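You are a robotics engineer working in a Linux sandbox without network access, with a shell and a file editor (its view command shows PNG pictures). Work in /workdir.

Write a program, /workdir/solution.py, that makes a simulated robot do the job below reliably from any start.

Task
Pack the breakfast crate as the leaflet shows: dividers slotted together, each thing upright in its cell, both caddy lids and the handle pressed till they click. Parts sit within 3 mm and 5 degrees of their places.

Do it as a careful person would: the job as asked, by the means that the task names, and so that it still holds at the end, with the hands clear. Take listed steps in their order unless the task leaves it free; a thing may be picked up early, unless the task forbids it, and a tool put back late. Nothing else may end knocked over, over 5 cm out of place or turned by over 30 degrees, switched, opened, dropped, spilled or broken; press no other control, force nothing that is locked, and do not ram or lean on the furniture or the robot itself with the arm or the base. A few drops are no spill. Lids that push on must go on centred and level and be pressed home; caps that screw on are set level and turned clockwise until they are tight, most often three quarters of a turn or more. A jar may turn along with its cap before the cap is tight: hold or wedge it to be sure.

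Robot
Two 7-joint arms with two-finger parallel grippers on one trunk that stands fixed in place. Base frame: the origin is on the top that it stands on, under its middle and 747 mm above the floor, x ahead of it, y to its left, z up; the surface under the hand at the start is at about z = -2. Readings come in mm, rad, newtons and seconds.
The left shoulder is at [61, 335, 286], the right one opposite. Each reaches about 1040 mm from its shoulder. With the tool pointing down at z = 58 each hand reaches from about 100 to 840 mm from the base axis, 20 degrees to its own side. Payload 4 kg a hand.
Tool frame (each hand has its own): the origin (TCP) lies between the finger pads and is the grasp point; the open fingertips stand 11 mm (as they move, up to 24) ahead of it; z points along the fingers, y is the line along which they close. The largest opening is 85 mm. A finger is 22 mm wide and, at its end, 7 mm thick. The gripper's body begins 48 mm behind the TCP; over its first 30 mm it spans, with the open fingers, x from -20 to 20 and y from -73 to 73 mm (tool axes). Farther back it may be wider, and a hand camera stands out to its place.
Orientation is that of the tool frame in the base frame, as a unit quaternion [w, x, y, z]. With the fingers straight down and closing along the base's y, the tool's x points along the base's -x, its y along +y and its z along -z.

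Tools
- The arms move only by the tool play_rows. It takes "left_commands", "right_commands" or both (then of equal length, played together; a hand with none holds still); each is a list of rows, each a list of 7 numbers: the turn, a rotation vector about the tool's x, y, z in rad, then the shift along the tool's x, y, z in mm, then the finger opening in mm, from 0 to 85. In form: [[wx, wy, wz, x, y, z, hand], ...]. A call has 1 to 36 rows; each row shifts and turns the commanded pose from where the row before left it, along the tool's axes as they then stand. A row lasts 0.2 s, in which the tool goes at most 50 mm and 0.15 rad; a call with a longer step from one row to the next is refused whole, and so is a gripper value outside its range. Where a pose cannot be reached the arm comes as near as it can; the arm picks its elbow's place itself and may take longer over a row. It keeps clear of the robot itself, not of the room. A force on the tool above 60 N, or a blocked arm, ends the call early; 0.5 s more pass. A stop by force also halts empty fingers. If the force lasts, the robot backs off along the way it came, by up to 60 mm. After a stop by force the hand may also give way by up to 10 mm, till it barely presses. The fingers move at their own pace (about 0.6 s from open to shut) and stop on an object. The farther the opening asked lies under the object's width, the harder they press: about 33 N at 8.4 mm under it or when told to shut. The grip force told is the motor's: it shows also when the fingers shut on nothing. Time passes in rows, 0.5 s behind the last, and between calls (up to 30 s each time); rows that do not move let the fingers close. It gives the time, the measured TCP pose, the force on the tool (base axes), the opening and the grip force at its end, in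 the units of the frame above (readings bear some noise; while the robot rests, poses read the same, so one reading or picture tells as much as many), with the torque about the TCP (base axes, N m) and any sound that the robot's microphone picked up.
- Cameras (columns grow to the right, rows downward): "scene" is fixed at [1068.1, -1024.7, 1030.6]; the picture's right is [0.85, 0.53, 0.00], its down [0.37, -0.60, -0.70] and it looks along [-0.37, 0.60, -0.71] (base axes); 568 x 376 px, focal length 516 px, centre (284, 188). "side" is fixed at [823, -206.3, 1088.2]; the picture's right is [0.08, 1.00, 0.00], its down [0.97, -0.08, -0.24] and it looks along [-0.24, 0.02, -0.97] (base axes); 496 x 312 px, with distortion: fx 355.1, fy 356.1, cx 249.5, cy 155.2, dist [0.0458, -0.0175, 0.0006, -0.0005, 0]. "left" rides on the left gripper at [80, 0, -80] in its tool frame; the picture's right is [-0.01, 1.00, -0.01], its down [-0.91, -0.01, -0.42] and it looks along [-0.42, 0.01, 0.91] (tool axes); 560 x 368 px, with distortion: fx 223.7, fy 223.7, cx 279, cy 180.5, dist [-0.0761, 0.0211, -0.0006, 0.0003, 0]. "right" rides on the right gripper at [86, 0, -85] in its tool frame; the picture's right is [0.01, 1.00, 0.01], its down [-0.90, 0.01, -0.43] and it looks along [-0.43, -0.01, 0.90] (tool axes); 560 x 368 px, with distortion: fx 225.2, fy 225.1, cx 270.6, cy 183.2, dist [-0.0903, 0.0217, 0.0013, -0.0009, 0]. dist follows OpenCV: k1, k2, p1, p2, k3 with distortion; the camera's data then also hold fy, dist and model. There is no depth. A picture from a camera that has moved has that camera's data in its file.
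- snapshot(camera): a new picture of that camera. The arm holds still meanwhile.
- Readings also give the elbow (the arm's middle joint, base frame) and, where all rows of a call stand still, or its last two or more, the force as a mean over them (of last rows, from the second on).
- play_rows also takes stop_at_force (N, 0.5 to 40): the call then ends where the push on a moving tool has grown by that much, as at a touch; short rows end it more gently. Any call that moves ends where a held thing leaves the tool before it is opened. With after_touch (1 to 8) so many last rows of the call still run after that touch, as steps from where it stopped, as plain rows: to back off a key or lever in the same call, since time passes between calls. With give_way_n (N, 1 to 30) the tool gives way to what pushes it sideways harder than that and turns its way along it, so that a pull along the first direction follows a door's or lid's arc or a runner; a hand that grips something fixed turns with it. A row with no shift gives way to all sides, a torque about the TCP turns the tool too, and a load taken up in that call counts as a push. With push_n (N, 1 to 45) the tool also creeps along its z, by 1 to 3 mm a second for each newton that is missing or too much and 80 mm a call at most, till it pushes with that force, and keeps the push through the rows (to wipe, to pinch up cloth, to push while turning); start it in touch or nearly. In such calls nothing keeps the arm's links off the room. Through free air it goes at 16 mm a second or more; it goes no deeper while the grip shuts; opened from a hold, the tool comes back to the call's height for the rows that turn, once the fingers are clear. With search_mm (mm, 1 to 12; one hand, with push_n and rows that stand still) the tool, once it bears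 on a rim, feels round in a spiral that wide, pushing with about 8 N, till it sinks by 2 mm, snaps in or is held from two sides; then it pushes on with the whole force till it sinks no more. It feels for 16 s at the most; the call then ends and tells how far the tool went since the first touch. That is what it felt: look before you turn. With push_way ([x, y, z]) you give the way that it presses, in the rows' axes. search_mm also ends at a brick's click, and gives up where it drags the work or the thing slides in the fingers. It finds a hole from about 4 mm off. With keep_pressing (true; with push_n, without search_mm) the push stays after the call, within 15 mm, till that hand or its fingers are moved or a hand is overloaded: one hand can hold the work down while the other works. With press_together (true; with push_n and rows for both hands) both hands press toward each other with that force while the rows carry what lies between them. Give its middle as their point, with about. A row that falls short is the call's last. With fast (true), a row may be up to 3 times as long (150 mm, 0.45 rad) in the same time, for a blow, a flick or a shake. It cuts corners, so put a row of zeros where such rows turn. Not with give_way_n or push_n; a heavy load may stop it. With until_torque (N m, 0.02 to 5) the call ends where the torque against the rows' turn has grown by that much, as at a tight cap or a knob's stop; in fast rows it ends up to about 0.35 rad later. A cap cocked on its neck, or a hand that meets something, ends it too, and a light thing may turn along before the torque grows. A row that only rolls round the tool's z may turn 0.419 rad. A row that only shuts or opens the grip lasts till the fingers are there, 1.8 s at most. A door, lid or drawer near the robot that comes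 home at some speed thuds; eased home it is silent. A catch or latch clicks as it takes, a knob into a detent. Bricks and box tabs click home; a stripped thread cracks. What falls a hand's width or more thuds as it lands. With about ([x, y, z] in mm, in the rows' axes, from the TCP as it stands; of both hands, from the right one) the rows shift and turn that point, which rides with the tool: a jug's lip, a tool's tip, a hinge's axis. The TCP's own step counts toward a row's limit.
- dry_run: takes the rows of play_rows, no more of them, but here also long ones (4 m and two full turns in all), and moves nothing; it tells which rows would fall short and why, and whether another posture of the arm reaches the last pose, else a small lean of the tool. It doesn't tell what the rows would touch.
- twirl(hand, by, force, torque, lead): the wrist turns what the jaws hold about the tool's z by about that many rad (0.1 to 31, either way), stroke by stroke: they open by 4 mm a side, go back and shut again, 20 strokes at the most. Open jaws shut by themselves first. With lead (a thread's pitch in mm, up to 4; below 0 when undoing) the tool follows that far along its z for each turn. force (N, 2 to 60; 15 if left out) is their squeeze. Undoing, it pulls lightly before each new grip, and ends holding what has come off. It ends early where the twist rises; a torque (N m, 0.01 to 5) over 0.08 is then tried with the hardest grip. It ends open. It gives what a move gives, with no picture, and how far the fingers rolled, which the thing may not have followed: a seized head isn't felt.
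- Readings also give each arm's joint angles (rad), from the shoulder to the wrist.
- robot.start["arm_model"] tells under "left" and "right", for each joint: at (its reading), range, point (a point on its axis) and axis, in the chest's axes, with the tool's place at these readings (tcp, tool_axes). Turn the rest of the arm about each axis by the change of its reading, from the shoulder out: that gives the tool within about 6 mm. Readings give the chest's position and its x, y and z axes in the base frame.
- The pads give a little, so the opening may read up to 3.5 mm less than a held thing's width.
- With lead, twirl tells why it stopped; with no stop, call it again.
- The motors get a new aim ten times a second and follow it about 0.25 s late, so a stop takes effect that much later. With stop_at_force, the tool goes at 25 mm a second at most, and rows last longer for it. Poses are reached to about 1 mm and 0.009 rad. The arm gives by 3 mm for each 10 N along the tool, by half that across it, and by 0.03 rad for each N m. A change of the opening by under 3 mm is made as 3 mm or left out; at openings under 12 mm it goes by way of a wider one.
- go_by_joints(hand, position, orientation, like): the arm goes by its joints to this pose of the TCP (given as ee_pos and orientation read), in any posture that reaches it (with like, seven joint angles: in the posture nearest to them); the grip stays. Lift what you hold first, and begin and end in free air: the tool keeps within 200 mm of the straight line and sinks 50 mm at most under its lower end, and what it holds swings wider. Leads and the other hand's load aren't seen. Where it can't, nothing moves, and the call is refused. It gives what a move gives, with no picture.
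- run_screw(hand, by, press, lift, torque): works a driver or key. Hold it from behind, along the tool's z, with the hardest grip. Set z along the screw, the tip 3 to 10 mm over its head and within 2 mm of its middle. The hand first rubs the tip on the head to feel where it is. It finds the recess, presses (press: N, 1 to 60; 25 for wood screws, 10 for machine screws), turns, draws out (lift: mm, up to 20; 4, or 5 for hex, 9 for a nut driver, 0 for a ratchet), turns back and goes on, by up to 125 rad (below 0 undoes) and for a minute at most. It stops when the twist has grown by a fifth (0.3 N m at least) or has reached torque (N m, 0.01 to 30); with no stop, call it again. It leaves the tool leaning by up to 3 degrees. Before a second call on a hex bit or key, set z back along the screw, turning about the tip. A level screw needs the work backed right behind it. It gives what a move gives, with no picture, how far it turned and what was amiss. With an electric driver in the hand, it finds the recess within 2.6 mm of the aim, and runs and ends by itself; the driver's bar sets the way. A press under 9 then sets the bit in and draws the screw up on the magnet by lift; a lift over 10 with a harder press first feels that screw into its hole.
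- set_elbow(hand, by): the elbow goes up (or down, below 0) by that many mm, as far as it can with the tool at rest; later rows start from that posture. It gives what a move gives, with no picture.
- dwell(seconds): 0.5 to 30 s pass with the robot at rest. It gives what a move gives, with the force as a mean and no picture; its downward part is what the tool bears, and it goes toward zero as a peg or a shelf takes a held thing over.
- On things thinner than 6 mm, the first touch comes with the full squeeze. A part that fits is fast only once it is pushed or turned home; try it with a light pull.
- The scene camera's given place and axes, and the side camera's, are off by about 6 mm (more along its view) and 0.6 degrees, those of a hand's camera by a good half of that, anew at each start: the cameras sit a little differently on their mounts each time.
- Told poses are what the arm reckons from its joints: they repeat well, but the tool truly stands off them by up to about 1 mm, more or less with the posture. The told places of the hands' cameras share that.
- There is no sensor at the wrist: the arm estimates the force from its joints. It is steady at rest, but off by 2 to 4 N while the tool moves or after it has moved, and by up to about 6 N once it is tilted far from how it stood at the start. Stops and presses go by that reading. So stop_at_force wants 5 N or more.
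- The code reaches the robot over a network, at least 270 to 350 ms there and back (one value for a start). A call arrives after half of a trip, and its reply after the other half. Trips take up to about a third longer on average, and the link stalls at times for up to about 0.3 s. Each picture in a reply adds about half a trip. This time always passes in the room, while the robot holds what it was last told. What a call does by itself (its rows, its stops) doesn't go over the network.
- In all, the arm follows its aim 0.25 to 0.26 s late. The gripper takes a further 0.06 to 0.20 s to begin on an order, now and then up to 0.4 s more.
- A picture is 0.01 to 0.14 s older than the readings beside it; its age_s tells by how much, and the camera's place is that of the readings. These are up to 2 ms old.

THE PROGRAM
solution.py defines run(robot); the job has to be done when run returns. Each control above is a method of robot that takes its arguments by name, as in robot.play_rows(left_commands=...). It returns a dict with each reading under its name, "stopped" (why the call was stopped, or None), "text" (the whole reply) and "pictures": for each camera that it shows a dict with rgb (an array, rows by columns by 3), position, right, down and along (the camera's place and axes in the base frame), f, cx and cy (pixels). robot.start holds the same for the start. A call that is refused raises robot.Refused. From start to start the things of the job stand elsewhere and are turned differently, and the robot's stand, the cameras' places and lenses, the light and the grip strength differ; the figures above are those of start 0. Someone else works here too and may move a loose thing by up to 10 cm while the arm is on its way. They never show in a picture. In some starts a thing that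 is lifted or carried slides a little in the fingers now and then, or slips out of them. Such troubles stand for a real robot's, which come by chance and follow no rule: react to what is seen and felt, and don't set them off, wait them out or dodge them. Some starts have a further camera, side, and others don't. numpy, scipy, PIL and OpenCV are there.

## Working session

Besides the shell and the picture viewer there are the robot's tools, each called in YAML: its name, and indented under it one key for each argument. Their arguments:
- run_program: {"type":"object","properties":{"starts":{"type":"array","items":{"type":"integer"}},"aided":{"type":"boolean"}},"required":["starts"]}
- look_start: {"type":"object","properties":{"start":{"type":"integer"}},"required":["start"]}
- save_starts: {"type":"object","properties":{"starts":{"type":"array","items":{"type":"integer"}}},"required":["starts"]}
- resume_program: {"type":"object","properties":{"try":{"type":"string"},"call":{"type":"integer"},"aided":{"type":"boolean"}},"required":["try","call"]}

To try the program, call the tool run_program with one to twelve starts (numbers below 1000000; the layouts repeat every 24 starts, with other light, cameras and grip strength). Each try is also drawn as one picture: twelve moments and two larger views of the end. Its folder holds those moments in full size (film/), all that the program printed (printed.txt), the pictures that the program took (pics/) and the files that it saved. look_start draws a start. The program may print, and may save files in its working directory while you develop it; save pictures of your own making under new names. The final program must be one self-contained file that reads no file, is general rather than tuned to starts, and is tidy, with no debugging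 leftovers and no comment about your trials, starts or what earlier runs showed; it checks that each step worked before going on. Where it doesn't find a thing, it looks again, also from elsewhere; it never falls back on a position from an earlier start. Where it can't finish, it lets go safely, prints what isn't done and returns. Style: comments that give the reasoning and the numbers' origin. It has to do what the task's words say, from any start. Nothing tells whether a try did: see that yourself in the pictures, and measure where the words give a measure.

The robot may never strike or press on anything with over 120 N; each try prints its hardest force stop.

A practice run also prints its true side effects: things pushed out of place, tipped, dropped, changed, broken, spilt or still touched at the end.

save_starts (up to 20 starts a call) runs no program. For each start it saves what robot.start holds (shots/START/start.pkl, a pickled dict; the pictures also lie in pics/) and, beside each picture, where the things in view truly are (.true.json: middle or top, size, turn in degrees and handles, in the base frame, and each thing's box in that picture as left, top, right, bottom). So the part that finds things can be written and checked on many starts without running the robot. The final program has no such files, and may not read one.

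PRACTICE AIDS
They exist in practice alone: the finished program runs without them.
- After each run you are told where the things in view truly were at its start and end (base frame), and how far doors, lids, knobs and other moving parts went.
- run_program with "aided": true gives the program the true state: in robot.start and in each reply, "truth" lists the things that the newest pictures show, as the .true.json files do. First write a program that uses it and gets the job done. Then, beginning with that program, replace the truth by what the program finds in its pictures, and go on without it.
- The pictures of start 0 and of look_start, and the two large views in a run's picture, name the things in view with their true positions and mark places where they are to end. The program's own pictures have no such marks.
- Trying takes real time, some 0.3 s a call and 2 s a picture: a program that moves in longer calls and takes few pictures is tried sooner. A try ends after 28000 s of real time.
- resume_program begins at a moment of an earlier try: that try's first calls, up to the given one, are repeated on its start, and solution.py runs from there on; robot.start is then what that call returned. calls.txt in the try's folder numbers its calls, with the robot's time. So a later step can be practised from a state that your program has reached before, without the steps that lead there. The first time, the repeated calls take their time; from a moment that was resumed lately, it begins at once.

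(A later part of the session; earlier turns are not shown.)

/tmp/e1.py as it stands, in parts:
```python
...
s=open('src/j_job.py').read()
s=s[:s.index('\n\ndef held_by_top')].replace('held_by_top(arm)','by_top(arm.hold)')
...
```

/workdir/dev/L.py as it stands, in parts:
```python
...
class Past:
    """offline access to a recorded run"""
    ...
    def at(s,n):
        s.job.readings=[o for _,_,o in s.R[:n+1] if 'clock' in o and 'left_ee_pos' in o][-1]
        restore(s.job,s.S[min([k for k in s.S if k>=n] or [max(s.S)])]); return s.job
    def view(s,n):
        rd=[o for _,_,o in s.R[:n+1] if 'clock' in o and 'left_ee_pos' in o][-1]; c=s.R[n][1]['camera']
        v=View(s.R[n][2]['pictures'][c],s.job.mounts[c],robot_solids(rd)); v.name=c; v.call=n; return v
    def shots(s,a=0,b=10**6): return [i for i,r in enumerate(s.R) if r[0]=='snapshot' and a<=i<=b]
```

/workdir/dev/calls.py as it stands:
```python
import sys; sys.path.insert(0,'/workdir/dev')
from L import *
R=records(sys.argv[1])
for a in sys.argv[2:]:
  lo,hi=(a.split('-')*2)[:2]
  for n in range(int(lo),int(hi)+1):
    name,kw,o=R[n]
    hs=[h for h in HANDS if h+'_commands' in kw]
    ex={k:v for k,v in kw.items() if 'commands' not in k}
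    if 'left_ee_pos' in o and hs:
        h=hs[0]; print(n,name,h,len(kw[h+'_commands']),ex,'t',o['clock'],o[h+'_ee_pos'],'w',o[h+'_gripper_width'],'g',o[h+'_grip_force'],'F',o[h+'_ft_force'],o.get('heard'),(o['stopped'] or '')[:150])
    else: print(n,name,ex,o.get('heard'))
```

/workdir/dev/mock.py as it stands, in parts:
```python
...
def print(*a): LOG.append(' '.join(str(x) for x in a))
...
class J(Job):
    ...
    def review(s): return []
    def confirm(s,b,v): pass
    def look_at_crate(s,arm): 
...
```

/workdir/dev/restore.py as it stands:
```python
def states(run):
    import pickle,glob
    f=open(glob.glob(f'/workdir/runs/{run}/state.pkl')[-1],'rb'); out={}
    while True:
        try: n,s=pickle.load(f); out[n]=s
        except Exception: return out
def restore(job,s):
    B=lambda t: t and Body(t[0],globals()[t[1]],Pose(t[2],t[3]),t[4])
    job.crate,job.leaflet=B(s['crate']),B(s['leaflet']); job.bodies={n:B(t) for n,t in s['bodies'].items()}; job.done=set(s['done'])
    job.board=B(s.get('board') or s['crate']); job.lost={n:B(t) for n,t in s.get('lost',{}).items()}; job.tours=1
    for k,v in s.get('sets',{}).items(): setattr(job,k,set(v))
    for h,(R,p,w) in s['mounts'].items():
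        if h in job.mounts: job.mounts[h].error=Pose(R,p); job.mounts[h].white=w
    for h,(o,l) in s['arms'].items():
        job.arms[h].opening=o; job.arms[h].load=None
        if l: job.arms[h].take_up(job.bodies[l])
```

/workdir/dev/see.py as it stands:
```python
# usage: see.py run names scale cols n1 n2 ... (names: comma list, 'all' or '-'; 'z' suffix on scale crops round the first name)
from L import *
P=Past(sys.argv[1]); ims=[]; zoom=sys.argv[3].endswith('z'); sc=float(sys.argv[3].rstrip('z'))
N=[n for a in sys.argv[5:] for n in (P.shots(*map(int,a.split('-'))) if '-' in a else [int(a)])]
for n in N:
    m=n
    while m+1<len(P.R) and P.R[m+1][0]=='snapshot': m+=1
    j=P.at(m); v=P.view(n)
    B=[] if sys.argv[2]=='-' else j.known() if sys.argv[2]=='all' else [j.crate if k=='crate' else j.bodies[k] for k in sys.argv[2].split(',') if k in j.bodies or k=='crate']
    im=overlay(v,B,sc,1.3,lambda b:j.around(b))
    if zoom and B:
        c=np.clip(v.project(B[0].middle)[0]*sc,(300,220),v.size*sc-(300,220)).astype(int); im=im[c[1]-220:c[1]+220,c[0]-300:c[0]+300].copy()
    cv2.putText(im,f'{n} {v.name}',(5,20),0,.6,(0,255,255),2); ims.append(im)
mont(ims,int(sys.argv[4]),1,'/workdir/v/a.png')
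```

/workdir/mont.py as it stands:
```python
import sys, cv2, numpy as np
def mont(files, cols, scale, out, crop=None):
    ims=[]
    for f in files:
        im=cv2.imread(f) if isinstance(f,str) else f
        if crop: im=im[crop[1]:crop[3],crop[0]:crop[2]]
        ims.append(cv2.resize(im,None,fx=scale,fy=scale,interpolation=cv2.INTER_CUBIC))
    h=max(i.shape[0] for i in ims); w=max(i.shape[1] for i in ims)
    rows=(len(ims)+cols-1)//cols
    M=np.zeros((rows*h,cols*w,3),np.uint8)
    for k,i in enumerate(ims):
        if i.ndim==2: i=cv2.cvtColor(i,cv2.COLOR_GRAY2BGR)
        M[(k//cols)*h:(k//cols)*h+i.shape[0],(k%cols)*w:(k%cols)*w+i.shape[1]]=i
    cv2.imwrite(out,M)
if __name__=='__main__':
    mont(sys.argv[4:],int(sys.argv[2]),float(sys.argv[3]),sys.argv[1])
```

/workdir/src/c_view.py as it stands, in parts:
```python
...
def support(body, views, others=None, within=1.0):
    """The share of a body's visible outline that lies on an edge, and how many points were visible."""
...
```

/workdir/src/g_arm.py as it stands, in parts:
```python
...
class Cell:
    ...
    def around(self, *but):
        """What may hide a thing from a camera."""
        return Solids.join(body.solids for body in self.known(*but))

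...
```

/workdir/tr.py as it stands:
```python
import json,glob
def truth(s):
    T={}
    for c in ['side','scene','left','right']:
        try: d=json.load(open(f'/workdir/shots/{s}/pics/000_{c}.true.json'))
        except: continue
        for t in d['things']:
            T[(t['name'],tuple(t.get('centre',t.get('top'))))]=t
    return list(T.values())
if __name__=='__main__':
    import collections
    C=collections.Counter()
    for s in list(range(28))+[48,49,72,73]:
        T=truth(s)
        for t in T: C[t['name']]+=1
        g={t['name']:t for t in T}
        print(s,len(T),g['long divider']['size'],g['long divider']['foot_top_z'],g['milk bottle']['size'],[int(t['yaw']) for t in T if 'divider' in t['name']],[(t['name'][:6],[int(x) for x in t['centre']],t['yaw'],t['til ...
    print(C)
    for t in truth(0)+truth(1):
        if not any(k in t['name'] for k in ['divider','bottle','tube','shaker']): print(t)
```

run_program:
  starts: [96,97,99,104,106,109]

```text
start 96: the program ran to its end; ended at 606 s after 337 calls; force stops 0; side effects: none; picture: runs/016_start96/film.png
truly, at the start (base frame, mm): long divider middle [570.0, 157.0, 29.0], turned -10.0 degrees; long divider middle [576.0, 191.0, 29.0], turned -10.0 degrees; short divider middle [552.0, 54.0, 29.0], turned -10.0 degrees; short divider middle [558.0, 88.0, 29.0], turned 171.0 degrees; short divider middle [564.0, 122.0, 29.0], turned -10.0 degrees; milk bottle middle [365.0, -495.0, 64.0], turned -130.0 degrees; orange juice bottle middle [419.0, -554.0, 55.0], turned 150.0 degrees; berry juice bottle middle [298.0, -108.0, 41.0], turned -101.0 degrees; water bottle middle [510.0, -299.0, 64.0], turned -157.0 degrees; tea caddy middle [390.0, -318.0, 45.0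], turned 125.0 degrees; muesli tube middle [488.0, -391.0, 53.0], turned 110.0 degrees; biscuit tube middle [570.0, -409.0, 53.0], turned -65.0 degrees; coffee caddy middle [634.0, -320.0, 45.0], turned 170.0 degrees; jam jar middle [420.0, -392.0, 39.0], turned 179.0 degrees; salt shaker middle [280.0, -476.0, 34.0], turned 83.0 degrees; pepper shaker middle [404.0, -452.0, 43.0], turned -162.0 degrees
truly, at the end (base frame, mm): long divider middle [455.0, -115.0, 35.0], turned 83.0 degrees; long divider middle [514.0, -123.0, 35.0], turned 83.0 degrees; short divider middle [493.0, -59.0, 35.0], turned -7.0 degrees; short divider middle [477.0, -179.0, 35.0], turned 172.0 degrees; short divider middle [611.0, -68.0, 9.0], turned -96.0 degrees; milk bottle middle [365.0, -495.0, 64.0], turned -130.0 degrees; orange juice bottle middle [419.0, -554.0, 55.0], turned 150.0 degrees; berry juice bottle middle [298.0, -108.0, 41.0], turned -101.0 degrees; water bottle middle [510.0, -299.0, 64.0], turned -157.0 degrees; tea caddy middle [390.0, -318.0, 45.0], turned 125.0 degrees; muesli tube middle [488.0, -391.0, 53.0], turned 110.0 degrees; biscuit tube middle [570.0, -409.0, 53.0], turned -65.0 degrees; coffee caddy middle [634.0, -320.0, 45.0], turned 170.0 degrees; jam jar middle [420.0, -392.0, 39.0], turned 179.0 degrees; salt shaker middle [280.0, -476.0, 34.0], turned 83.0 degrees; pepper shaker middle [404.0, -452.0, 43.0], turned -162.0 degrees
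undone ['short divider 2', 'handle']

start 97: the program ran to its end; ended at 883 s after 478 calls; force stops 0; side effects: bc handle on the floor; bc handle was dropped, not set down; picture: runs/016_start97/film.png
truly, at the start (base frame, mm): long divider middle [507.0, 281.0, 22.0], turned 2.0 degrees; long divider middle [530.0, 303.0, 22.0], turned 4.0 degrees; short divider middle [540.0, 166.0, 22.0], turned 4.0 degrees; short divider middle [541.0, 212.0, 22.0], turned 3.0 degrees; short divider middle [535.0, 249.0, 22.0], turned 2.0 degrees; milk bottle middle [340.0, -390.0, 12.0], turned 95.0 degrees; orange juice bottle middle [542.0, -409.0, 56.0], turned -104.0 degrees; berry juice bottle middle [435.0, -197.0, 56.0], turned 21.0 degrees; water bottle middle [465.0, -461.0, 48.0], turned -93.0 degrees; tea caddy middle [644.0, -435.0, 30.0], turned 53.0 degrees; muesli tube middle [667.0, 8.0, 45.0], turned 158.0 degrees; biscuit tube middle [477.0, -269.0, 45.0], turned -112.0 degrees; coffee caddy middle [402.0, -297.0, 30.0], turned 110.0 degrees; jam jar middle [537.0, -263.0, 32.0], turned 103.0 degrees; salt shaker middle [639.0, -258.0, 36.0], turned 112.0 degrees; pepper shaker middle [721.0, -388.0, 36.0], turned -49.0 degrees
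truly, at the end (base frame, mm): long divider middle [494.0, -20.0, 28.0], turned 94.0 degrees; long divider middle [553.0, -16.0, 28.0], turned -86.0 degrees; short divider middle [519.0, 41.0, 28.0], turned 4.0 degrees; short divider middle [523.0, -18.0, 28.0], turned 4.0 degrees; short divider middle [519.0, 453.0, -7.0], turned -1.0 degrees; milk bottle middle [340.0, -390.0, 12.0], turned 95.0 degrees; orange juice bottle middle [542.0, -409.0, 56.0], turned -104.0 degrees; berry juice bottle middle [435.0, -197.0, 56.0], turned 21.0 degrees; water bottle middle [465.0, -461.0, 48.0], turned -93.0 degrees; tea caddy middle [644.0, -435.0, 30.0], turned 53.0 degrees; muesli tube middle [667.0, 8.0, 45.0], turned 158.0 degrees; biscuit tube middle [477.0, -269.0, 45.0], turned -112.0 degrees; coffee caddy middle [402.0, -297.0, 30.0], turned 110.0 degrees; jam jar middle [537.0, -263.0, 32.0], turned 103.0 degrees; salt shaker middle [639.0, -258.0, 36.0], turned 112.0 degrees; pepper shaker middle [721.0, -388.0, 36.0], turned -49.0 degrees
undone ['short divider 1', 'handle']

start 99: the program ran to its end; ended at 913 s after 486 calls; force stops 0; side effects: bc handle on the floor; bc handle was dropped, not set down; picture: runs/016_start99/film.png
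truly, at the start (base frame, mm): long divider middle [464.0, 420.0, 24.0], turned 13.0 degrees; long divider middle [456.0, 454.0, 24.0], turned 13.0 degrees; short divider middle [488.0, 316.0, 24.0], turned 13.0 degrees; short divider middle [480.0, 350.0, 24.0], turned 13.0 degrees; short divider middle [472.0, 385.0, 24.0], turned 13.0 degrees; milk bottle middle [461.0, -239.0, 60.0], turned 158.0 degrees; orange juice bottle middle [557.0, -273.0, 60.0], turned -56.0 degrees; berry juice bottle middle [610.0, -153.0, 60.0], turned -55.0 degrees; water bottle middle [710.0, -101.0, 60.0], turned 140.0 degrees; tea caddy middle [625.0, -69.0, 41.0], turned -31.0 degrees; muesli tube middle [493.0, -329.0, 40.0], turned -49.0 degrees; biscuit tube middle [570.0, -206.0, 48.0], turned -155.0 degrees; coffee caddy middle [534.0, -124.0, 41.0], turned 63.0 degrees; jam jar middle [722.0, -163.0, 35.0], turned -5.0 degrees; salt shaker middle [424.0, -176.0, 30.0], turned 178.0 degrees; pepper shaker middle [717.0, -301.0, 13.0], turned -172.0 degrees
truly, at the end (base frame, mm): long divider middle [473.0, 117.0, 30.0], turned -77.0 degrees; long divider middle [533.0, 131.0, 30.0], turned -77.0 degrees; short divider middle [489.0, 184.0, 30.0], turned 14.0 degrees; short divider middle [516.0, 64.0, 30.0], turned 13.0 degrees; short divider middle [503.0, 124.0, 30.0], turned 13.0 degrees; milk bottle middle [461.0, -239.0, 60.0], turned 158.0 degrees; orange juice bottle middle [557.0, -273.0, 60.0], turned -56.0 degrees; berry juice bottle middle [610.0, -153.0, 60.0], turned -55.0 degrees; water bottle middle [710.0, -101.0, 60.0], turned 140.0 degrees; tea caddy middle [625.0, -69.0, 41.0], turned -31.0 degrees; muesli tube middle [493.0, -329.0, 40.0],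 turned -49.0 degrees; biscuit tube middle [570.0, -205.0, 48.0], turned -155.0 degrees; coffee caddy middle [534.0, -124.0, 41.0], turned 63.0 degrees; jam jar middle [722.0, -163.0, 35.0], turned -5.0 degrees; salt shaker middle [424.0, -176.0, 30.0], turned 178.0 degrees; pepper shaker middle [717.0, -301.0, 13.0], turned -172.0 degrees
undone ['handle']

start 104: the program ran to its end; ended at 658 s after 374 calls; force stops 0; side effects: kid tee was pushed out of place; bc handle is still touched; kid tee is still touched; picture: runs/016_start104/film.png
truly, at the start (base frame, mm): long divider middle [546.0, 320.0, 21.0], turned 3.0 degrees; long divider middle [544.0, 354.0, 21.0], turned 3.0 degrees; short divider middle [529.0, 211.0, 21.0], turned 19.0 degrees; short divider middle [550.0, 253.0, 21.0], turned 3.0 degrees; short divider middle [547.0, 273.0, 21.0], turned 4.0 degrees; milk bottle middle [527.0, -380.0, 46.0], turned 162.0 degrees; orange juice bottle middle [692.0, -191.0, 54.0], turned 137.0 degrees; berry juice bottle middle [374.0, -159.0, 11.0], turned -74.0 degrees; water bottle middle [477.0, -228.0, 54.0], turned 92.0 degrees; tea caddy middle [696.0, -381.0, 28.0], turned -84.0 degrees; muesli tube middle [617.0, -317.0, 44.0], turned -80.0 degrees; biscuit tube middle [610.0, -139.0, 44.0], turned 90.0 degrees; coffee caddy middle [510.0, -134.0, 37.0], turned -113.0 degrees; jam jar middle [676.0, -281.0, 31.0], turned 174.0 degrees; salt shaker middle [460.0, -286.0, 34.0], turned 132.0 degrees; pepper shaker middle [528.0, -297.0, 34.0], turned -66.0 degrees
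truly, at the end (base frame, mm): long divider middle [505.0, 37.0, 26.0], turned -87.0 degrees; long divider middle [564.0, 40.0, 26.0], turned -87.0 degrees; short divider middle [537.0, -20.0, 26.0], turned 3.0 degrees; short divider middle [531.0, 97.0, 26.0], turned 4.0 degrees; short divider middle [534.0, 38.0, 26.0], turned 3.0 degrees; milk bottle middle [527.0, -380.0, 46.0], turned 162.0 degrees; orange juice bottle middle [692.0, -191.0, 54.0], turned 137.0 degrees; berry juice bottle middle [374.0, -159.0, 11.0], turned -74.0 degrees; water bottle middle [477.0, -228.0, 54.0], turned 92.0 degrees; tea caddy middle [696.0, -381.0, 28.0], turned -84.0 degrees; muesli tube middle [618.0, -318.0, 44.0], turned -80.0 degrees; biscuit tube middle [611.0, -139.0, 44.0], turned 90.0 degrees; coffee caddy middle [511.0, -134.0, 37.0], turned -113.0 degrees; jam jar middle [677.0, -281.0, 31.0], turned 174.0 degrees; salt shaker middle [461.0, -286.0, 34.0], turned 132.0 degrees; pepper shaker middle [529.0, -297.0, 34.0], turned -66.0 degrees
undone ['handle']

start 106: the program ran to its end; ended at 785 s after 429 calls; force stops 0; side effects: none; picture: runs/016_start106/film.png
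truly, at the start (base frame, mm): long divider middle [471.0, 439.0, 27.0], turned 8.0 degrees; long divider middle [466.0, 473.0, 27.0], turned 8.0 degrees; short divider middle [470.0, 325.0, 27.0], turned 13.0 degrees; short divider middle [480.0, 369.0, 27.0], turned 8.0 degrees; short divider middle [475.0, 404.0, 27.0], turned 8.0 degrees; milk bottle middle [315.0, -52.0, 45.0], turned 92.0 degrees; orange juice bottle middle [591.0, -172.0, 62.0], turned 180.0 degrees; berry juice bottle middle [299.0, 45.0, 45.0], turned 108.0 degrees; water bottle middle [622.0, 164.0, 62.0], turned -12.0 degrees; tea caddy middle [663.0, -85.0, 43.0], turned -53.0 degrees; muesli tube middle [490.0, -262.0, 51.0], turned -118.0 degrees; biscuit tube middle [537.0, -198.0, 51.0], turned 4.0 degrees; coffee caddy middle [537.0, -103.0, 43.0], turned -135.0 degrees; jam jar middle [595.0, -313.0, 17.0], turned -173.0 degrees; salt shaker middle [474.0, -37.0, 41.0], turned -25.0 degrees; pepper shaker middle [721.0, -266.0, 32.0], turned 169.0 degrees
truly, at the end (base frame, mm): long divider middle [451.0, 139.0, 33.0], turned -83.0 degrees; long divider middle [511.0, 147.0, 33.0], turned -83.0 degrees; short divider middle [481.0, 143.0, 33.0], turned 8.0 degrees; short divider middle [473.0, 203.0, 33.0], turned 7.0 degrees; short divider middle [488.0, 83.0, 33.0], turned -173.0 degrees; milk bottle middle [315.0, -52.0, 45.0], turned 92.0 degrees; orange juice bottle middle [591.0, -172.0, 62.0], turned 180.0 degrees; berry juice bottle middle [299.0, 45.0, 45.0], turned 108.0 degrees; water bottle middle [622.0, 164.0, 62.0], turned -12.0 degrees; tea caddy middle [663.0, -85.0, 43.0], turned -53.0 degrees; muesli tube middle [491.0, -263.0, 51.0], turned -118.0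 degrees; biscuit tube middle [538.0, -199.0, 51.0], turned 4.0 degrees; coffee caddy middle [537.0, -103.0, 43.0], turned -135.0 degrees; jam jar middle [595.0, -313.0, 17.0], turned -173.0 degrees; salt shaker middle [474.0, -37.0, 41.0], turned -25.0 degrees; pepper shaker middle [721.0, -266.0, 32.0], turned 169.0 degrees
undone []

start 109: the program ran to its end; ended at 903 s after 490 calls; force stops 0; side effects: bc handle on the floor; picture: runs/016_start109/film.png
truly, at the start (base frame, mm): long divider middle [522.0, 328.0, 25.0], turned -6.0 degrees; long divider middle [526.0, 363.0, 25.0], turned -6.0 degrees; short divider middle [511.0, 223.0, 25.0], turned -6.0 degrees; short divider middle [515.0, 258.0, 25.0], turned -6.0 degrees; short divider middle [519.0, 293.0, 25.0], turned -6.0 degrees; milk bottle middle [213.0, -285.0, 15.0], turned -92.0 degrees; orange juice bottle middle [606.0, 11.0, 60.0], turned 110.0 degrees; berry juice bottle middle [330.0, -348.0, 60.0], turned 76.0 degrees; water bottle middle [314.0, -224.0, 60.0], turned 20.0 degrees; tea caddy middle [517.0, -359.0, 42.0], turned 47.0 degrees; muesli tube middle [393.0, -197.0, 49.0], turned 1.0 degrees; biscuit tube middle [499.0, -223.0, 49.0], turned -122.0 degrees; coffee caddy middle [273.0, -74.0, 35.0], turned 131.0 degrees; jam jar middle [586.0, -273.0, 35.0], turned 161.0 degrees; salt shaker middle [309.0, 89.0, 15.0], turned -95.0 degrees; pepper shaker middle [577.0, -366.0, 39.0], turned 60.0 degrees
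truly, at the end (base frame, mm): long divider middle [494.0, 40.0, 31.0], turned 85.0 degrees; long divider middle [433.0, 45.0, 31.0], turned -95.0 degrees; short divider middle [464.0, 42.0, 31.0], turned -5.0 degrees; short divider middle [458.0, -18.0, 31.0], turned -5.0 degrees; short divider middle [470.0, 103.0, 31.0], turned -5.0 degrees; milk bottle middle [213.0, -285.0, 15.0], turned -92.0 degrees; orange juice bottle middle [606.0, 11.0, 60.0], turned 110.0 degrees; berry juice bottle middle [330.0, -348.0, 60.0], turned 76.0 degrees; water bottle middle [314.0, -224.0, 60.0], turned 20.0 degrees; tea caddy middle [517.0, -359.0, 42.0], turned 47.0 degrees; muesli tube middle [393.0, -197.0, 49.0], turned 1.0 degrees; biscuit tube middle [500.0, -223.0, 49.0], turned -122.0 degrees; coffee caddy middle [273.0, -74.0, 35.0], turned 130.0 degrees; jam jar middle [586.0, -273.0, 35.0], turned 161.0 degrees; salt shaker middle [309.0, 89.0, 15.0], turned -96.0 degrees; pepper shaker middle [577.0, -366.0, 39.0], turned 60.0 degrees
undone ['handle']
```

```bash
cd /workdir; sed -i 's/    def confirm(s,b,v): pass/    def confirm(s,b,v): pass\n    def steady(s,a): pass/' dev/mock.py; cat > dev/story.sh <<'E'
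#!/bin/bash
# story.sh RUN [from [to]]
awk -v a=${2:-0} -v b=${3:-99999} '$1>=a && $1<=b' /workdir/runs/$1/log.txt | grep -E "DROP|: |searched|pick |meet|set down|merit|aside|thud| grip |Error" | grep -v "hand): touch$\|on purpose\| dry " | tr -s ' ' | sed 's/array//; s/np.float64//g; s/\. / /g; s/\.\]/]/g; s/\.,/,/g' | cut -c1-${W:-125} | uniq
E
chmod +x dev/story.sh; for s in 96 97; do echo == $s; dev/story.sh 016_start$s; done
```

```text
== 96
60 pick long divider 1 left -3.9 room 1.6 16 [30 0 44] [600 152 51] [-0 0 -1]
68 grip 4.0 4.0 [-0.1 0.4 -0 ] [ 1 1.1 -0.2]
87 merit -99 {'handle': -0.9}
87 pick handle left -0.9 room 40.0 45 [ 0 0 130] [571 235 137] [-0 0 -1]
94 grip 16.8 16.0 [ 0.2 -0.9 -0.2] [ 0.8 -0.4 0.4]
95 set down handle [-60 433 121]
101 aside 1.4
102 pick long divider 2 left -0.7 room 19.9 16 [ 0 0 44] [577 191 51] [ 0 -0 -1]
110 grip 4.0 4.0 [-0.3 0.2 -0.2] [0.9 1.4 0.8]
112 DROP long divider 2 -21 0
131 searched long divider 2 [579 178 60] -> (([580, 182, 23]), 92)
131 merit -27.8 {'short divider 1': -5.7}
131 pick short divider 1 left -3.0 room 4.9 11 [ 0 0 44] [565 123 51] [ 0 -0 -1]
138 grip 4.0 4.0 [-0.1 0.3 0.2] [ 1.3 0.5 -0.6]
139 set down short divider 1 [120 80 44]
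144 pick long divider 2 left -5.7 room 2.3 62 [70 15 22] [645 148 38] [ 0.01 0.03 -1 ]
152 grip 44.5 44.0 [-0.5 -0.8 0.7] [0.9 0.7 0 ]
153 meet -7.2 [ 50 270 200] [-0.18 -0.68 -0.71] [ 0.19 0.68 -0.71] room 33.1
163 grip 4.0 4.0 [-0.8 -0.3 -0.3] [ 0.6 -1.8 -1.4]
182 pick short divider 3 left -0.3 room 12.1 16 [ 0 0 44] [559 89 51] [ 0 -0 -1]
189 grip 4.0 4.0 [-0.5 -0.4 -0.2] [2.7 1.6 0.3]
206 pick short divider 2 left -0.4 room 19.9 16 [ 0 0 44] [553 55 51] [ 0 -0 -1]
209 short divider 2: the short divider 3 isn't where it was
223 searched short divider 3 [620 -62 13] -> (([620, -62, 7]), 0)
223 pick short divider 2 left -0.4 room 19.9 16 [ 0 0 44] [553 55 51] [ 0 -0 -1]
230 grip 4.0 4.0 [-0.9 0.1 0.2] [-0.1 1.4 -0.9]
249 pick short divider 2 right -4.9 room 1.1 8 [ 0 0 44] [620 -62 51] [ 0 0 -1]
254 short divider 2: the coffee lid isn't where it was
266 searched coffee lid [ 612 -230 7] -> (([ 612, -231, 8]), 3)
266 pick short divider 2 right -4.9 room 1.1 8 [ 0 0 44] [620 -62 51] [ 0 0 -1]
274 grip 4.0 4.0 [ 0.1 -1.1 1.4] [-0.4 -0.6 0.8]
276 DROP short divider 2 -21 -3
291 searched short divider 2 [631 -71 60] -> (([626, -70, 12]), 95)
291 merit -33.0 {}
291 pick short divider 2 right -33.0 room -1.7 62 [-50 20 22] [ 642 -123 30] [-0.09 0.02 -1 ]
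294 short divider 2: the tea lid isn't where it was
306 searched tea lid [697 -14 7] -> (([703, -14, 4]), 15)
306 merit -33.0 {}
306 pick short divider 2 right -33.0 room -1.7 62 [-50 20 22] [ 642 -123 30] [-0.09 0.02 -1 ]
313 grip 0.0 44.0 [ 1.2 1.9 -5.2] [2.3 0.3 3.8]
315 short divider 2: the fingers closed to 0 mm instead of 44
328 searched short divider 2 [626 -71 12] -> (([607, -66, 10]), 95)
328 merit -47.2 {}
328 pick short divider 2 right -47.2 room -2.6 62 [70 20 22] [642 -1 29] [-0.08 0.02 -1 ]
335 grip 0.0 44.0 [ 0.1 2.1 -6 ] [ 2.9 -0.1 5.6]
337 short divider 2: the fingers closed to 0 mm instead of 44
== 97
60 merit -74.2 {'handle': -4.1}
60 pick handle left -0.4 room 40.0 45 [ 0 0 128] [526 351 130] [-0 -0 -1]
67 grip 16.8 15.8 [-0.3 -0.2 -0.8] [ 1.7 -1.2 0.3]
68 set down handle [118 426 120]
74 # heard: thud, thud
75 aside 3.7
76 pick long divider 2 left -4.1 room 1.3 8 [ 0 0 44] [529 302 42] [ 0.01 0 -1 ]
80 long divider 1: the handle isn't where it was
96 searched handle [608 412 -15] -> False
96 pick long divider 2 left -4.1 room 1.3 8 [ 0 0 44] [529 302 42] [ 0.01 0 -1 ]
103 grip 3.6 3.9 [ 0.5 -0.4 -1 ] [ 1.6 -1.3 0.5]
120 pick long divider 1 left -0.4 room 9.3 16 [ 0 0 44] [507 281 44] [-0 -0 -1]
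127 grip 3.6 3.9 [-0 -0.7 -0.5] [ 1.6 -0.3 -0.2]
129 DROP long divider 1 -9 2
146 searched long divider 1 [515 278 51] -> (([515, 276, 6]), 63)
146 merit -38.1 {'short divider 2': -11.0}
146 pick short divider 2 left -0.4 room 14.3 16 [ 0 0 44] [535 249 44] [-0 -0 -1]
153 grip 3.6 3.9 [-0.1 0.1 -1.1] [ 0.6 -0.4 0.5]
154 set down short divider 2 [ 30 426 36]
159 pick long divider 1 left -11.0 room 0.6 49 [-70 -20 22] [445 281 35] [-0.04 0.45 -0.89]
167 grip 44.0 43.4 [ 0.1 -0 0 ] [1.2 0.3 0.4]
168 meet -8.0 [-39 266 197] [-0.33 -0.67 -0.67] [ 0.67 0.33 -0.67] room 35.8
178 grip 4.0 3.9 [-0.5 -0.5 -0.3] [0 0 2]
195 pick short divider 2 left -0.3 room 17.1 16 [ 0 0 44] [519 411 36] [ 0 0 -1]
202 grip 3.6 3.9 [0.9 0.2 0.2] [ 1 -0.6 0.7]
204 DROP short divider 1 -11 -2
221 searched short divider 1 [518 402 42] -> False
221 pick short divider 2 left -0.4 room 19.3 16 [ 0 0 44] [540 212 44] [-0 -0 -1]
228 grip 3.6 3.9 [-0.9 0.1 -0.3] [ 1.2 -0.6 0.5]
247 pick short divider 3 left -0.4 room 19.3 16 [ 0 0 44] [540 166 44] [-0 -0 -1]
254 grip 3.6 3.9 [-0.7 0.3 -0.6] [ 1.1 -0.5 0.9]
327 pick short divider 1 left -26.3 room -1.1 61 [-50 20 22] [466 421 14] [-0.01 0.04 -1 ]
334 grip 0.0 43.4 [ 2.3 1.9 -5.2] [ 2.2 -4.8 10.6]
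336 short divider 1: the fingers closed to 0 mm instead of 43
353 searched short divider 1 [515 446 -6] -> False
409 short divider 1: it isn't in sight
469 pick short divider 1 left -24.6 room -0.7 61 [-70 20 22] [447 434 14] [-0.01 0.03 -1 ]
476 grip 0.0 43.4 [ 1.4 1.4 -4.6] [ 1.1 -3.4 9.4]
478 short divider 1: the fingers closed to 0 mm instead of 43
```

```bash
cd /workdir; for s in 99 104 106 109; do echo == $s; dev/story.sh 016_start$s | grep -v " grip [34]\.\| grip 1[56]\|pick .* \(16\|11\|8\) \[" ; done; cd dev; python calls.py 016_start97 330-336 | cut -c1-200;  python calls.py 016_start97 472-477 | cut -c1-200; python see.py 016_start97 "short divider 1" 1 2 330 472
```

```text
== 99
96 merit -99 {'handle': -0.5}
96 pick handle left -0.5 room 40.0 45 [ 0 0 132] [464 501 135] [-0 -0 -1]
103 grip 17.2 16.3 [0.5 0.4 0.5] [0.1 0.1 0.5]
104 set down handle [123 440 123]
112 # heard: thud, thud
113 aside 9.6
118 long divider 2: the handle isn't where it was
132 searched handle [521 574 -23] -> False
141 DROP long divider 2 -22 -16
156 searched long divider 2 [476 446 65] -> (([484, 453, 25]), 112)
156 pick long divider 2 left -4.8 room 4.7 63 [ 50 -20 22] [531 485 39] [ 0.07 -0.36 -0.93]
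163 grip 45.3 44.9 [-0.6 0.7 0.5] [-0.5 0.8 -0.1]
164 meet -8.2 [-41 275 204] [-0 -0.71 -0.71] [-0 0.71 -0.71] room 15.8
221 # stopped in row 5 (left hand): the held thing left the tool; the commanded pose is now the measured one
221 short divider 2: it slipped out of the fingers
236 searched short divider 2 [472 385 51] -> (([472, 386, 1]), 0)
244 # stopped in row 5 (left hand): the held thing left the tool; the commanded pose is now the measured one
244 short divider 3: it slipped out of the fingers
257 searched short divider 2 [471 387 51] -> (([473, 385, 2]), 0)
266 DROP short divider 2 11 5
281 searched short divider 2 [463 391 52] -> (([461, 393, 18]), 91)
303 pick short divider 2 left -7.5 room 0.8 63 [70 20 22] [534 403 38] [ 0 0.01 -1 ]
310 grip 0.0 44.9 [ 2.2 0.6 -4.9] [ 1.7 -0.3 6.8]
312 short divider 2: the fingers closed to 0 mm instead of 45
327 searched short divider 2 [460 393 18] -> (([460, 399, 17]), 89)
327 pick short divider 2 left -7.5 room 0.8 63 [-70 20 22] [403 353 37] [ 0.01 -0.02 -1 ]
334 grip 45.5 44.9 [ 0.2 -0.2 -0.1] [-0.9 0 0 ]
335 meet -7.4 [-41 275 204] [ 0 -0.7 -0.71] [ 0 0.7 -0.71] room 35.8
426 handle: it isn't in sight
486 handle: it isn't in sight
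== 104
82 merit -99 {'handle': -0.4}
82 pick handle left -0.4 room 40.0 45 [ 0 0 125] [526 403 126] [-0 -0 -1]
90 set down handle [-58 417 116]
96 aside 0.5
107 DROP long divider 2 11 -3
124 searched long divider 2 [539 354 48] -> (([540, 354, -1]), 0)
207 # stopped in row 5 (left hand): the held thing left the tool; the commanded pose is now the measured one
207 short divider 3: it slipped out of the fingers
222 searched short divider 3 [550 254 50] -> (([549, 253, -1]), 0)
231 DROP short divider 3 -22 4
246 searched short divider 3 [549 237 52] -> (([550, 228, 0]), 52)
273 pick handle left -0.5 room 40.0 45 [ 0 0 125] [447 453 117] [-0.01 0 -1 ]
276 handle: the handle isn't where it was
290 searched handle [447 454 -8] -> (([434, 448, 7]), 90)
290 pick handle left -3.5 room 7.6 33 [ 70 -16 115] [509 559 28] [ 0.07 0.26 -0.96]
299 DROP handle -10 6
314 searched handle [443 433 75] -> (([451, 428, 6]), 92)
314 pick handle left -5.1 room 3.9 33 [ 70 -17 119] [517 549 20] [ 0.02 -0.04 -1 ]
323 meet -8.6 [-39 261 193] [-0.19 -0.68 -0.71] [ 0.18 0.69 -0.71] room 31.7
333 grip 0.0 15.4 [ 0.9 -0.4 -0.2] [-2 -0.2 1.2]
335 handle: the fingers closed to 0 mm instead of 15
335 meet -8.9 [-39 261 193] [-0 -0.84 -0.55] [-0 0.84 -0.55] room 24.1
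346 grip 0.0 15.4 [-0 0.2 -0.2] [-1.5 -1.9 0.5]
348 handle: the fingers closed to 0 mm instead of 15
348 meet -10.9 [-39 261 193] [ 0.24 -0.91 -0.35] [-0.25 0.9 -0.35] room 25.9
359 grip 0.0 15.4 [-0.2 1 -0.1] [-3.1 -1.6 1.3]
361 handle: the fingers closed to 0 mm instead of 15
361 meet -11.9 [-39 261 193] [ 0.25 -0.94 -0.25] [-0.26 0.93 -0.25] room 26.1
372 grip 0.0 15.4 [ 0.1 -0.1 0 ] [-2.1 -1.4 -0.1]
374 handle: the fingers closed to 0 mm instead of 15
== 106
38 # left hand out of reach, approached as far as the arm can: row 1 (row 1: joint 6, 7 at its end (1 is at the shoulder); sh
95 DROP long divider 1 -19 -7
114 searched long divider 1 [440 428 67] -> (([441, 424, 18]), 54)
114 merit -17.2 {'handle': -4.9}
114 pick handle left -0.6 room 40.0 45 [ 0 0 131] [433 526 133] [ 0.03 0 -1 ]
117 long divider 2: the long divider 2 isn't where it was
129 searched long divider 2 [466 474 5] -> (([466, 474, 2]), 1)
129 merit -7.4 {'handle': -4.8, 'short divider 3': -6.5}
129 pick long divider 1 left -7.4 room 1.0 62 [-70 -20 22] [374 432 54] [-0.07 0.59 -0.8 ]
136 grip 44.8 44.4 [ 1.1 0.6 -0.3] [-1.6 -0.3 1 ]
137 meet -7.9 [-40 273 202] [ 0.18 -0.68 -0.71] [-0.19 0.68 -0.71] room 35.4
166 merit -99 {'handle': -0.6}
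166 pick handle left -0.6 room 40.0 45 [ 0 0 131] [433 526 133] [ 0.03 0 -1 ]
173 grip 17.3 16.2 [-0.2 -0.4 -1.7] [-1.2 0.7 3.1]
174 set down handle [-61 437 124]
180 aside -0.6
217 DROP short divider 1 -23 -4
234 searched short divider 1 [470 394 53] -> (([471, 391, 20]), 90)
290 pick short divider 1 left -8.1 room 0.6 62 [ 50 -20 22] [522 411 41] [ 0 0 -1]
297 grip 0.0 44.4 [ 2.3 0.7 -4.9] [-1.7 1.4 8.8]
299 short divider 1: the fingers closed to 0 mm instead of 44
314 searched short divider 1 [470 392 20] -> (([471, 382, 20]), 88)
314 pick short divider 1 left -7.1 room 1.3 62 [-70 -20 22] [400 401 40] [ 0.01 0.03 -1 ]
321 grip 44.8 44.4 [ 1.3 0.3 -1.2] [-0.2 1.8 2.3]
322 meet -7.9 [-40 273 202] [ 0.18 -0.69 -0.7 ] [-0.19 0.68 -0.7 ] room 34.9
351 pick handle left -0.6 room 40.0 45 [ 0 0 131] [358 572 128] [ 0 -0 -1]
358 grip 17.3 16.2 [ 0.1 -0 0.1] [0.1 0.7 3.1]
360 DROP handle -9 -5
379 searched handle [351 548 50] -> (([336, 547, 13]), 90)
379 pick handle left -3.6 room 14.1 34 [ 70 -17 124] [397 676 35] [ 0.07 0.01 -1 ]
386 grip 17.7 16.2 [-0.1 0 -1.2] [0.5 0.8 4.4]
387 meet -8.7 [-40 273 202] [-0.15 -0.56 -0.82] [ 0.73 0.49 -0.47] room 30.1
397 grip 17.3 16.2 [-0.1 -0.8 0.1] [ 0.7 -0.2 0.1]
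417 # a touch in row 5; it went on from row 10 / heard: snap
== 109
67 DROP long divider 1 18 2
86 searched long divider 1 [525 338 55] -> (([527, 344, 20]), 92)
86 merit -35.3 {'handle': -1.9, 'short divider 1': -9.8}
86 pick handle left -0.5 room 40.0 45 [ 0 0 131] [540 410 135] [ 0 -0 -1]
94 grip 17.2 16.2 [ 0 0 -0.9] [-0.8 -1 1.3]
95 set down handle [121 437 123]
102 # heard: thud, thud
103 aside 5.4
108 long divider 2: the handle isn't where it was
120 searched handle [624 459 -18] -> False
142 merit -34.8 {'short divider 1': -6.7}
150 set down short divider 1 [ 31 437 36]
155 pick long divider 2 left -6.7 room 1.7 63 [70 20 22] [596 318 39] [ 0 0.04 -1 ]
163 grip 44.8 44.5 [ 0.1 -0.4 0.2] [-0.4 -0.3 -0.1]
164 meet -7.2 [ 51 273 202] [ 0.19 -0.68 -0.71] [-0.18 0.68 -0.71] room 36.1
200 DROP short divider 1 -17 -4
217 searched short divider 1 [510 239 55] -> (([510, 233, 7]), 57)
350 handle: it isn't in sight
410 merit -52.3 {}
410 pick handle right -52.3 room -3.9 45 [ 0 0 131] [368 60 36] [-0.41 0.03 -0.91]
417 handle: the fingers met something on their way in
433 searched handle [315 63 -83] -> False
490 handle: it isn't in sight
330 snapshot {'camera': 'left'} None
331 play_rows left 1 {} t 602.9 [467.3, 415.0, 134.2] w 62.0 g 0.2 F [1.6, -0.4, 0.0] None 
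332 play_rows left 5 {} t 604.7 [466.9, 419.7, 49.4] w 62.0 g 0.1 F [0.7, -1.0, 1.5] None 
333 play_rows left 12 {'stop_at_force': 9} t 607.9 [467.0, 420.8, 14.2] w 62.0 g 0.0 F [1.4, -0.5, 0.1] None 
334 play_rows left 1 {} t 609.5 [468.8, 419.2, 18.9] w 0.0 g 32.5 F [2.2, -4.8, 10.6] None 
335 play_rows left 1 {} t 611.5 [468.5, 419.5, 18.6] w 61.6 g 0.1 F [0.6, -0.8, -0.1] None 
336 play_rows left 4 {} t 613.1 [467.0, 418.7, 74.2] w 61.6 g 0.1 F [0.7, -1.0, 0.7] None 
472 snapshot {'camera': 'left'} None
473 play_rows left 1 {} t 872.4 [448.2, 430.0, 133.2] w 61.2 g 0.0 F [0.8, -1.3, 0.7] None 
474 play_rows left 5 {} t 874.2 [447.0, 433.6, 49.7] w 61.2 g 0.0 F [0.1, -1.1, 1.0] None 
475 play_rows left 12 {'stop_at_force': 9} t 877.5 [447.6, 435.3, 14.1] w 61.2 g 0.1 F [1.2, -1.4, 0.5] None 
476 play_rows left 1 {} t 879.1 [448.8, 433.7, 18.7] w 0.0 g 32.8 F [1.1, -3.4, 9.4] None 
477 play_rows left 1 {} t 881.1 [448.7, 433.8, 18.7] w 61.6 g 0.0 F [1.2, -0.3, 0.4] None 
```

View /workdir/v/a.png

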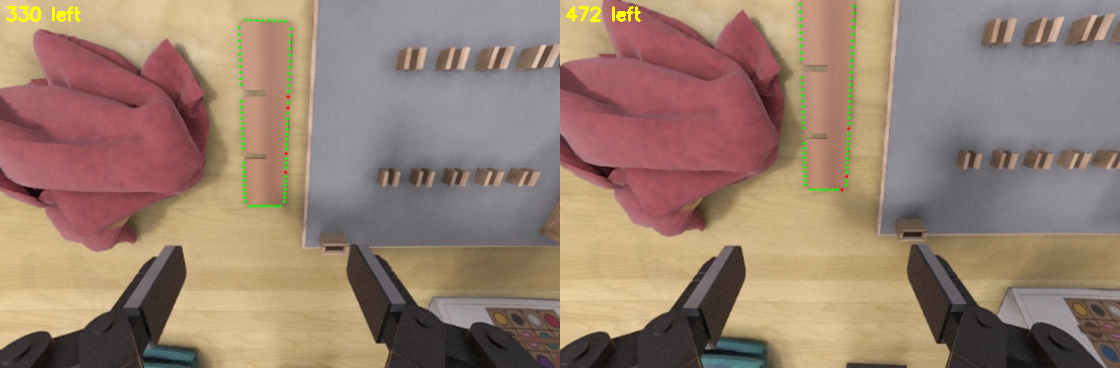

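```bash
cd /workdir/dev; W=150 ./story.sh 016_start104 96 276; python - <<'E'
from L import *
P=Past('016_start104'); j=P.at(97); h=j.bodies['handle']
for n in P.shots(96,280):
    j=P.at(n); v=P.view(n); s=support(h,[v],j.around(j.bodies.get('handle')),2)
    if s[1]>20: print(n,v.name,round(s[0],2),s[1],end='; ')
E
```

```text
96 aside 0.5
97 pick long divider 2 left -0.4 room 15.9 16 [ 0 0 43] [544 353 40] [ 0 0 -1]
105 grip 3.6 3.9 [-0.4 -0.7 0.1] [ 0.3 -0.4 1 ]
107 DROP long divider 2 11 -3
124 searched long divider 2 [539 354 48] -> (([540, 354, -1]), 0)
124 pick long divider 2 left -0.4 room 18.1 16 [ 0 0 43] [540 354 42] [-0 -0 -1]
131 grip 3.6 3.9 [ 0.6 0.6 -0.5] [ 1.1 -0.6 0.9]
149 pick short divider 3 left -1.0 room 6.5 16 [ 0 0 43] [529 211 42] [-0 -0 -1]
156 grip 3.6 3.9 [-0.2 0.4 -0.1] [ 0.4 -0.6 0.6]
174 pick short divider 3 left -3.9 room 1.4 8 [ 0 0 43] [547 273 42] [ 0 0 -1]
181 grip 3.6 3.9 [-0.2 0.1 -0.3] [ 1.2 -1.7 -0.2]
198 pick short divider 3 left -0.3 room 18.4 16 [ 0 0 43] [550 253 42] [-0 -0 -1]
206 grip 3.6 3.9 [ 0.4 -0.1 -0.9] [ 0.3 0.2 -0.2]
207 # stopped in row 5 (left hand): the held thing left the tool; the commanded pose is now the measured one
207 short divider 3: it slipped out of the fingers
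222 searched short divider 3 [550 254 50] -> (([549, 253, -1]), 0)
222 pick short divider 3 left -0.3 room 18.3 16 [ 0 0 43] [549 253 42] [-0 -0 -1]
229 grip 3.6 3.9 [ 0.5 -0.2 0.1] [ 2.7 -0.5 -0.1]
231 DROP short divider 3 -22 4
246 searched short divider 3 [549 237 52] -> (([550, 228, 0]), 52)
246 pick short divider 3 left -7.8 room 1.2 16 [ 5 0 62] [552 277 39] [-0.16 -0.78 -0.6 ]
254 grip 3.6 3.9 [ 0 -0.4 -0.5] [ 0.7 -3.9 4.2]
273 pick handle left -0.5 room 40.0 45 [ 0 0 125] [447 453 117] [-0.01 0 -1 ]
276 handle: the handle isn't where it was
96 left 0.98 66; 101 left 0.92 103; 115 left 0.95 145; 118 left 0.93 159; 121 left 0.92 94; 124 left 0.93 124; 127 left 0.9 102; 139 right 0.6 44; 149 right 0.64 44; 152 left 0.94 30; 164 right 0.83 127; 174 right 0.82 127; 177 left 0.94 41; 188 right 0.81 125; 198 right 0.82 125; 201 left 0.94 28; 213 left 0.92 104; 216 left 0.96 133; 219 left 0.91 90; 222 left 0.83 66; 225 left 0.95 30; 237 left 0.92 100; 240 left 0.93 119; 243 left 0.92 90; 246 left 0.88 63; 261 right 0.11 130; 273 right 0.24 202; 276 left 0.04 107; 
```

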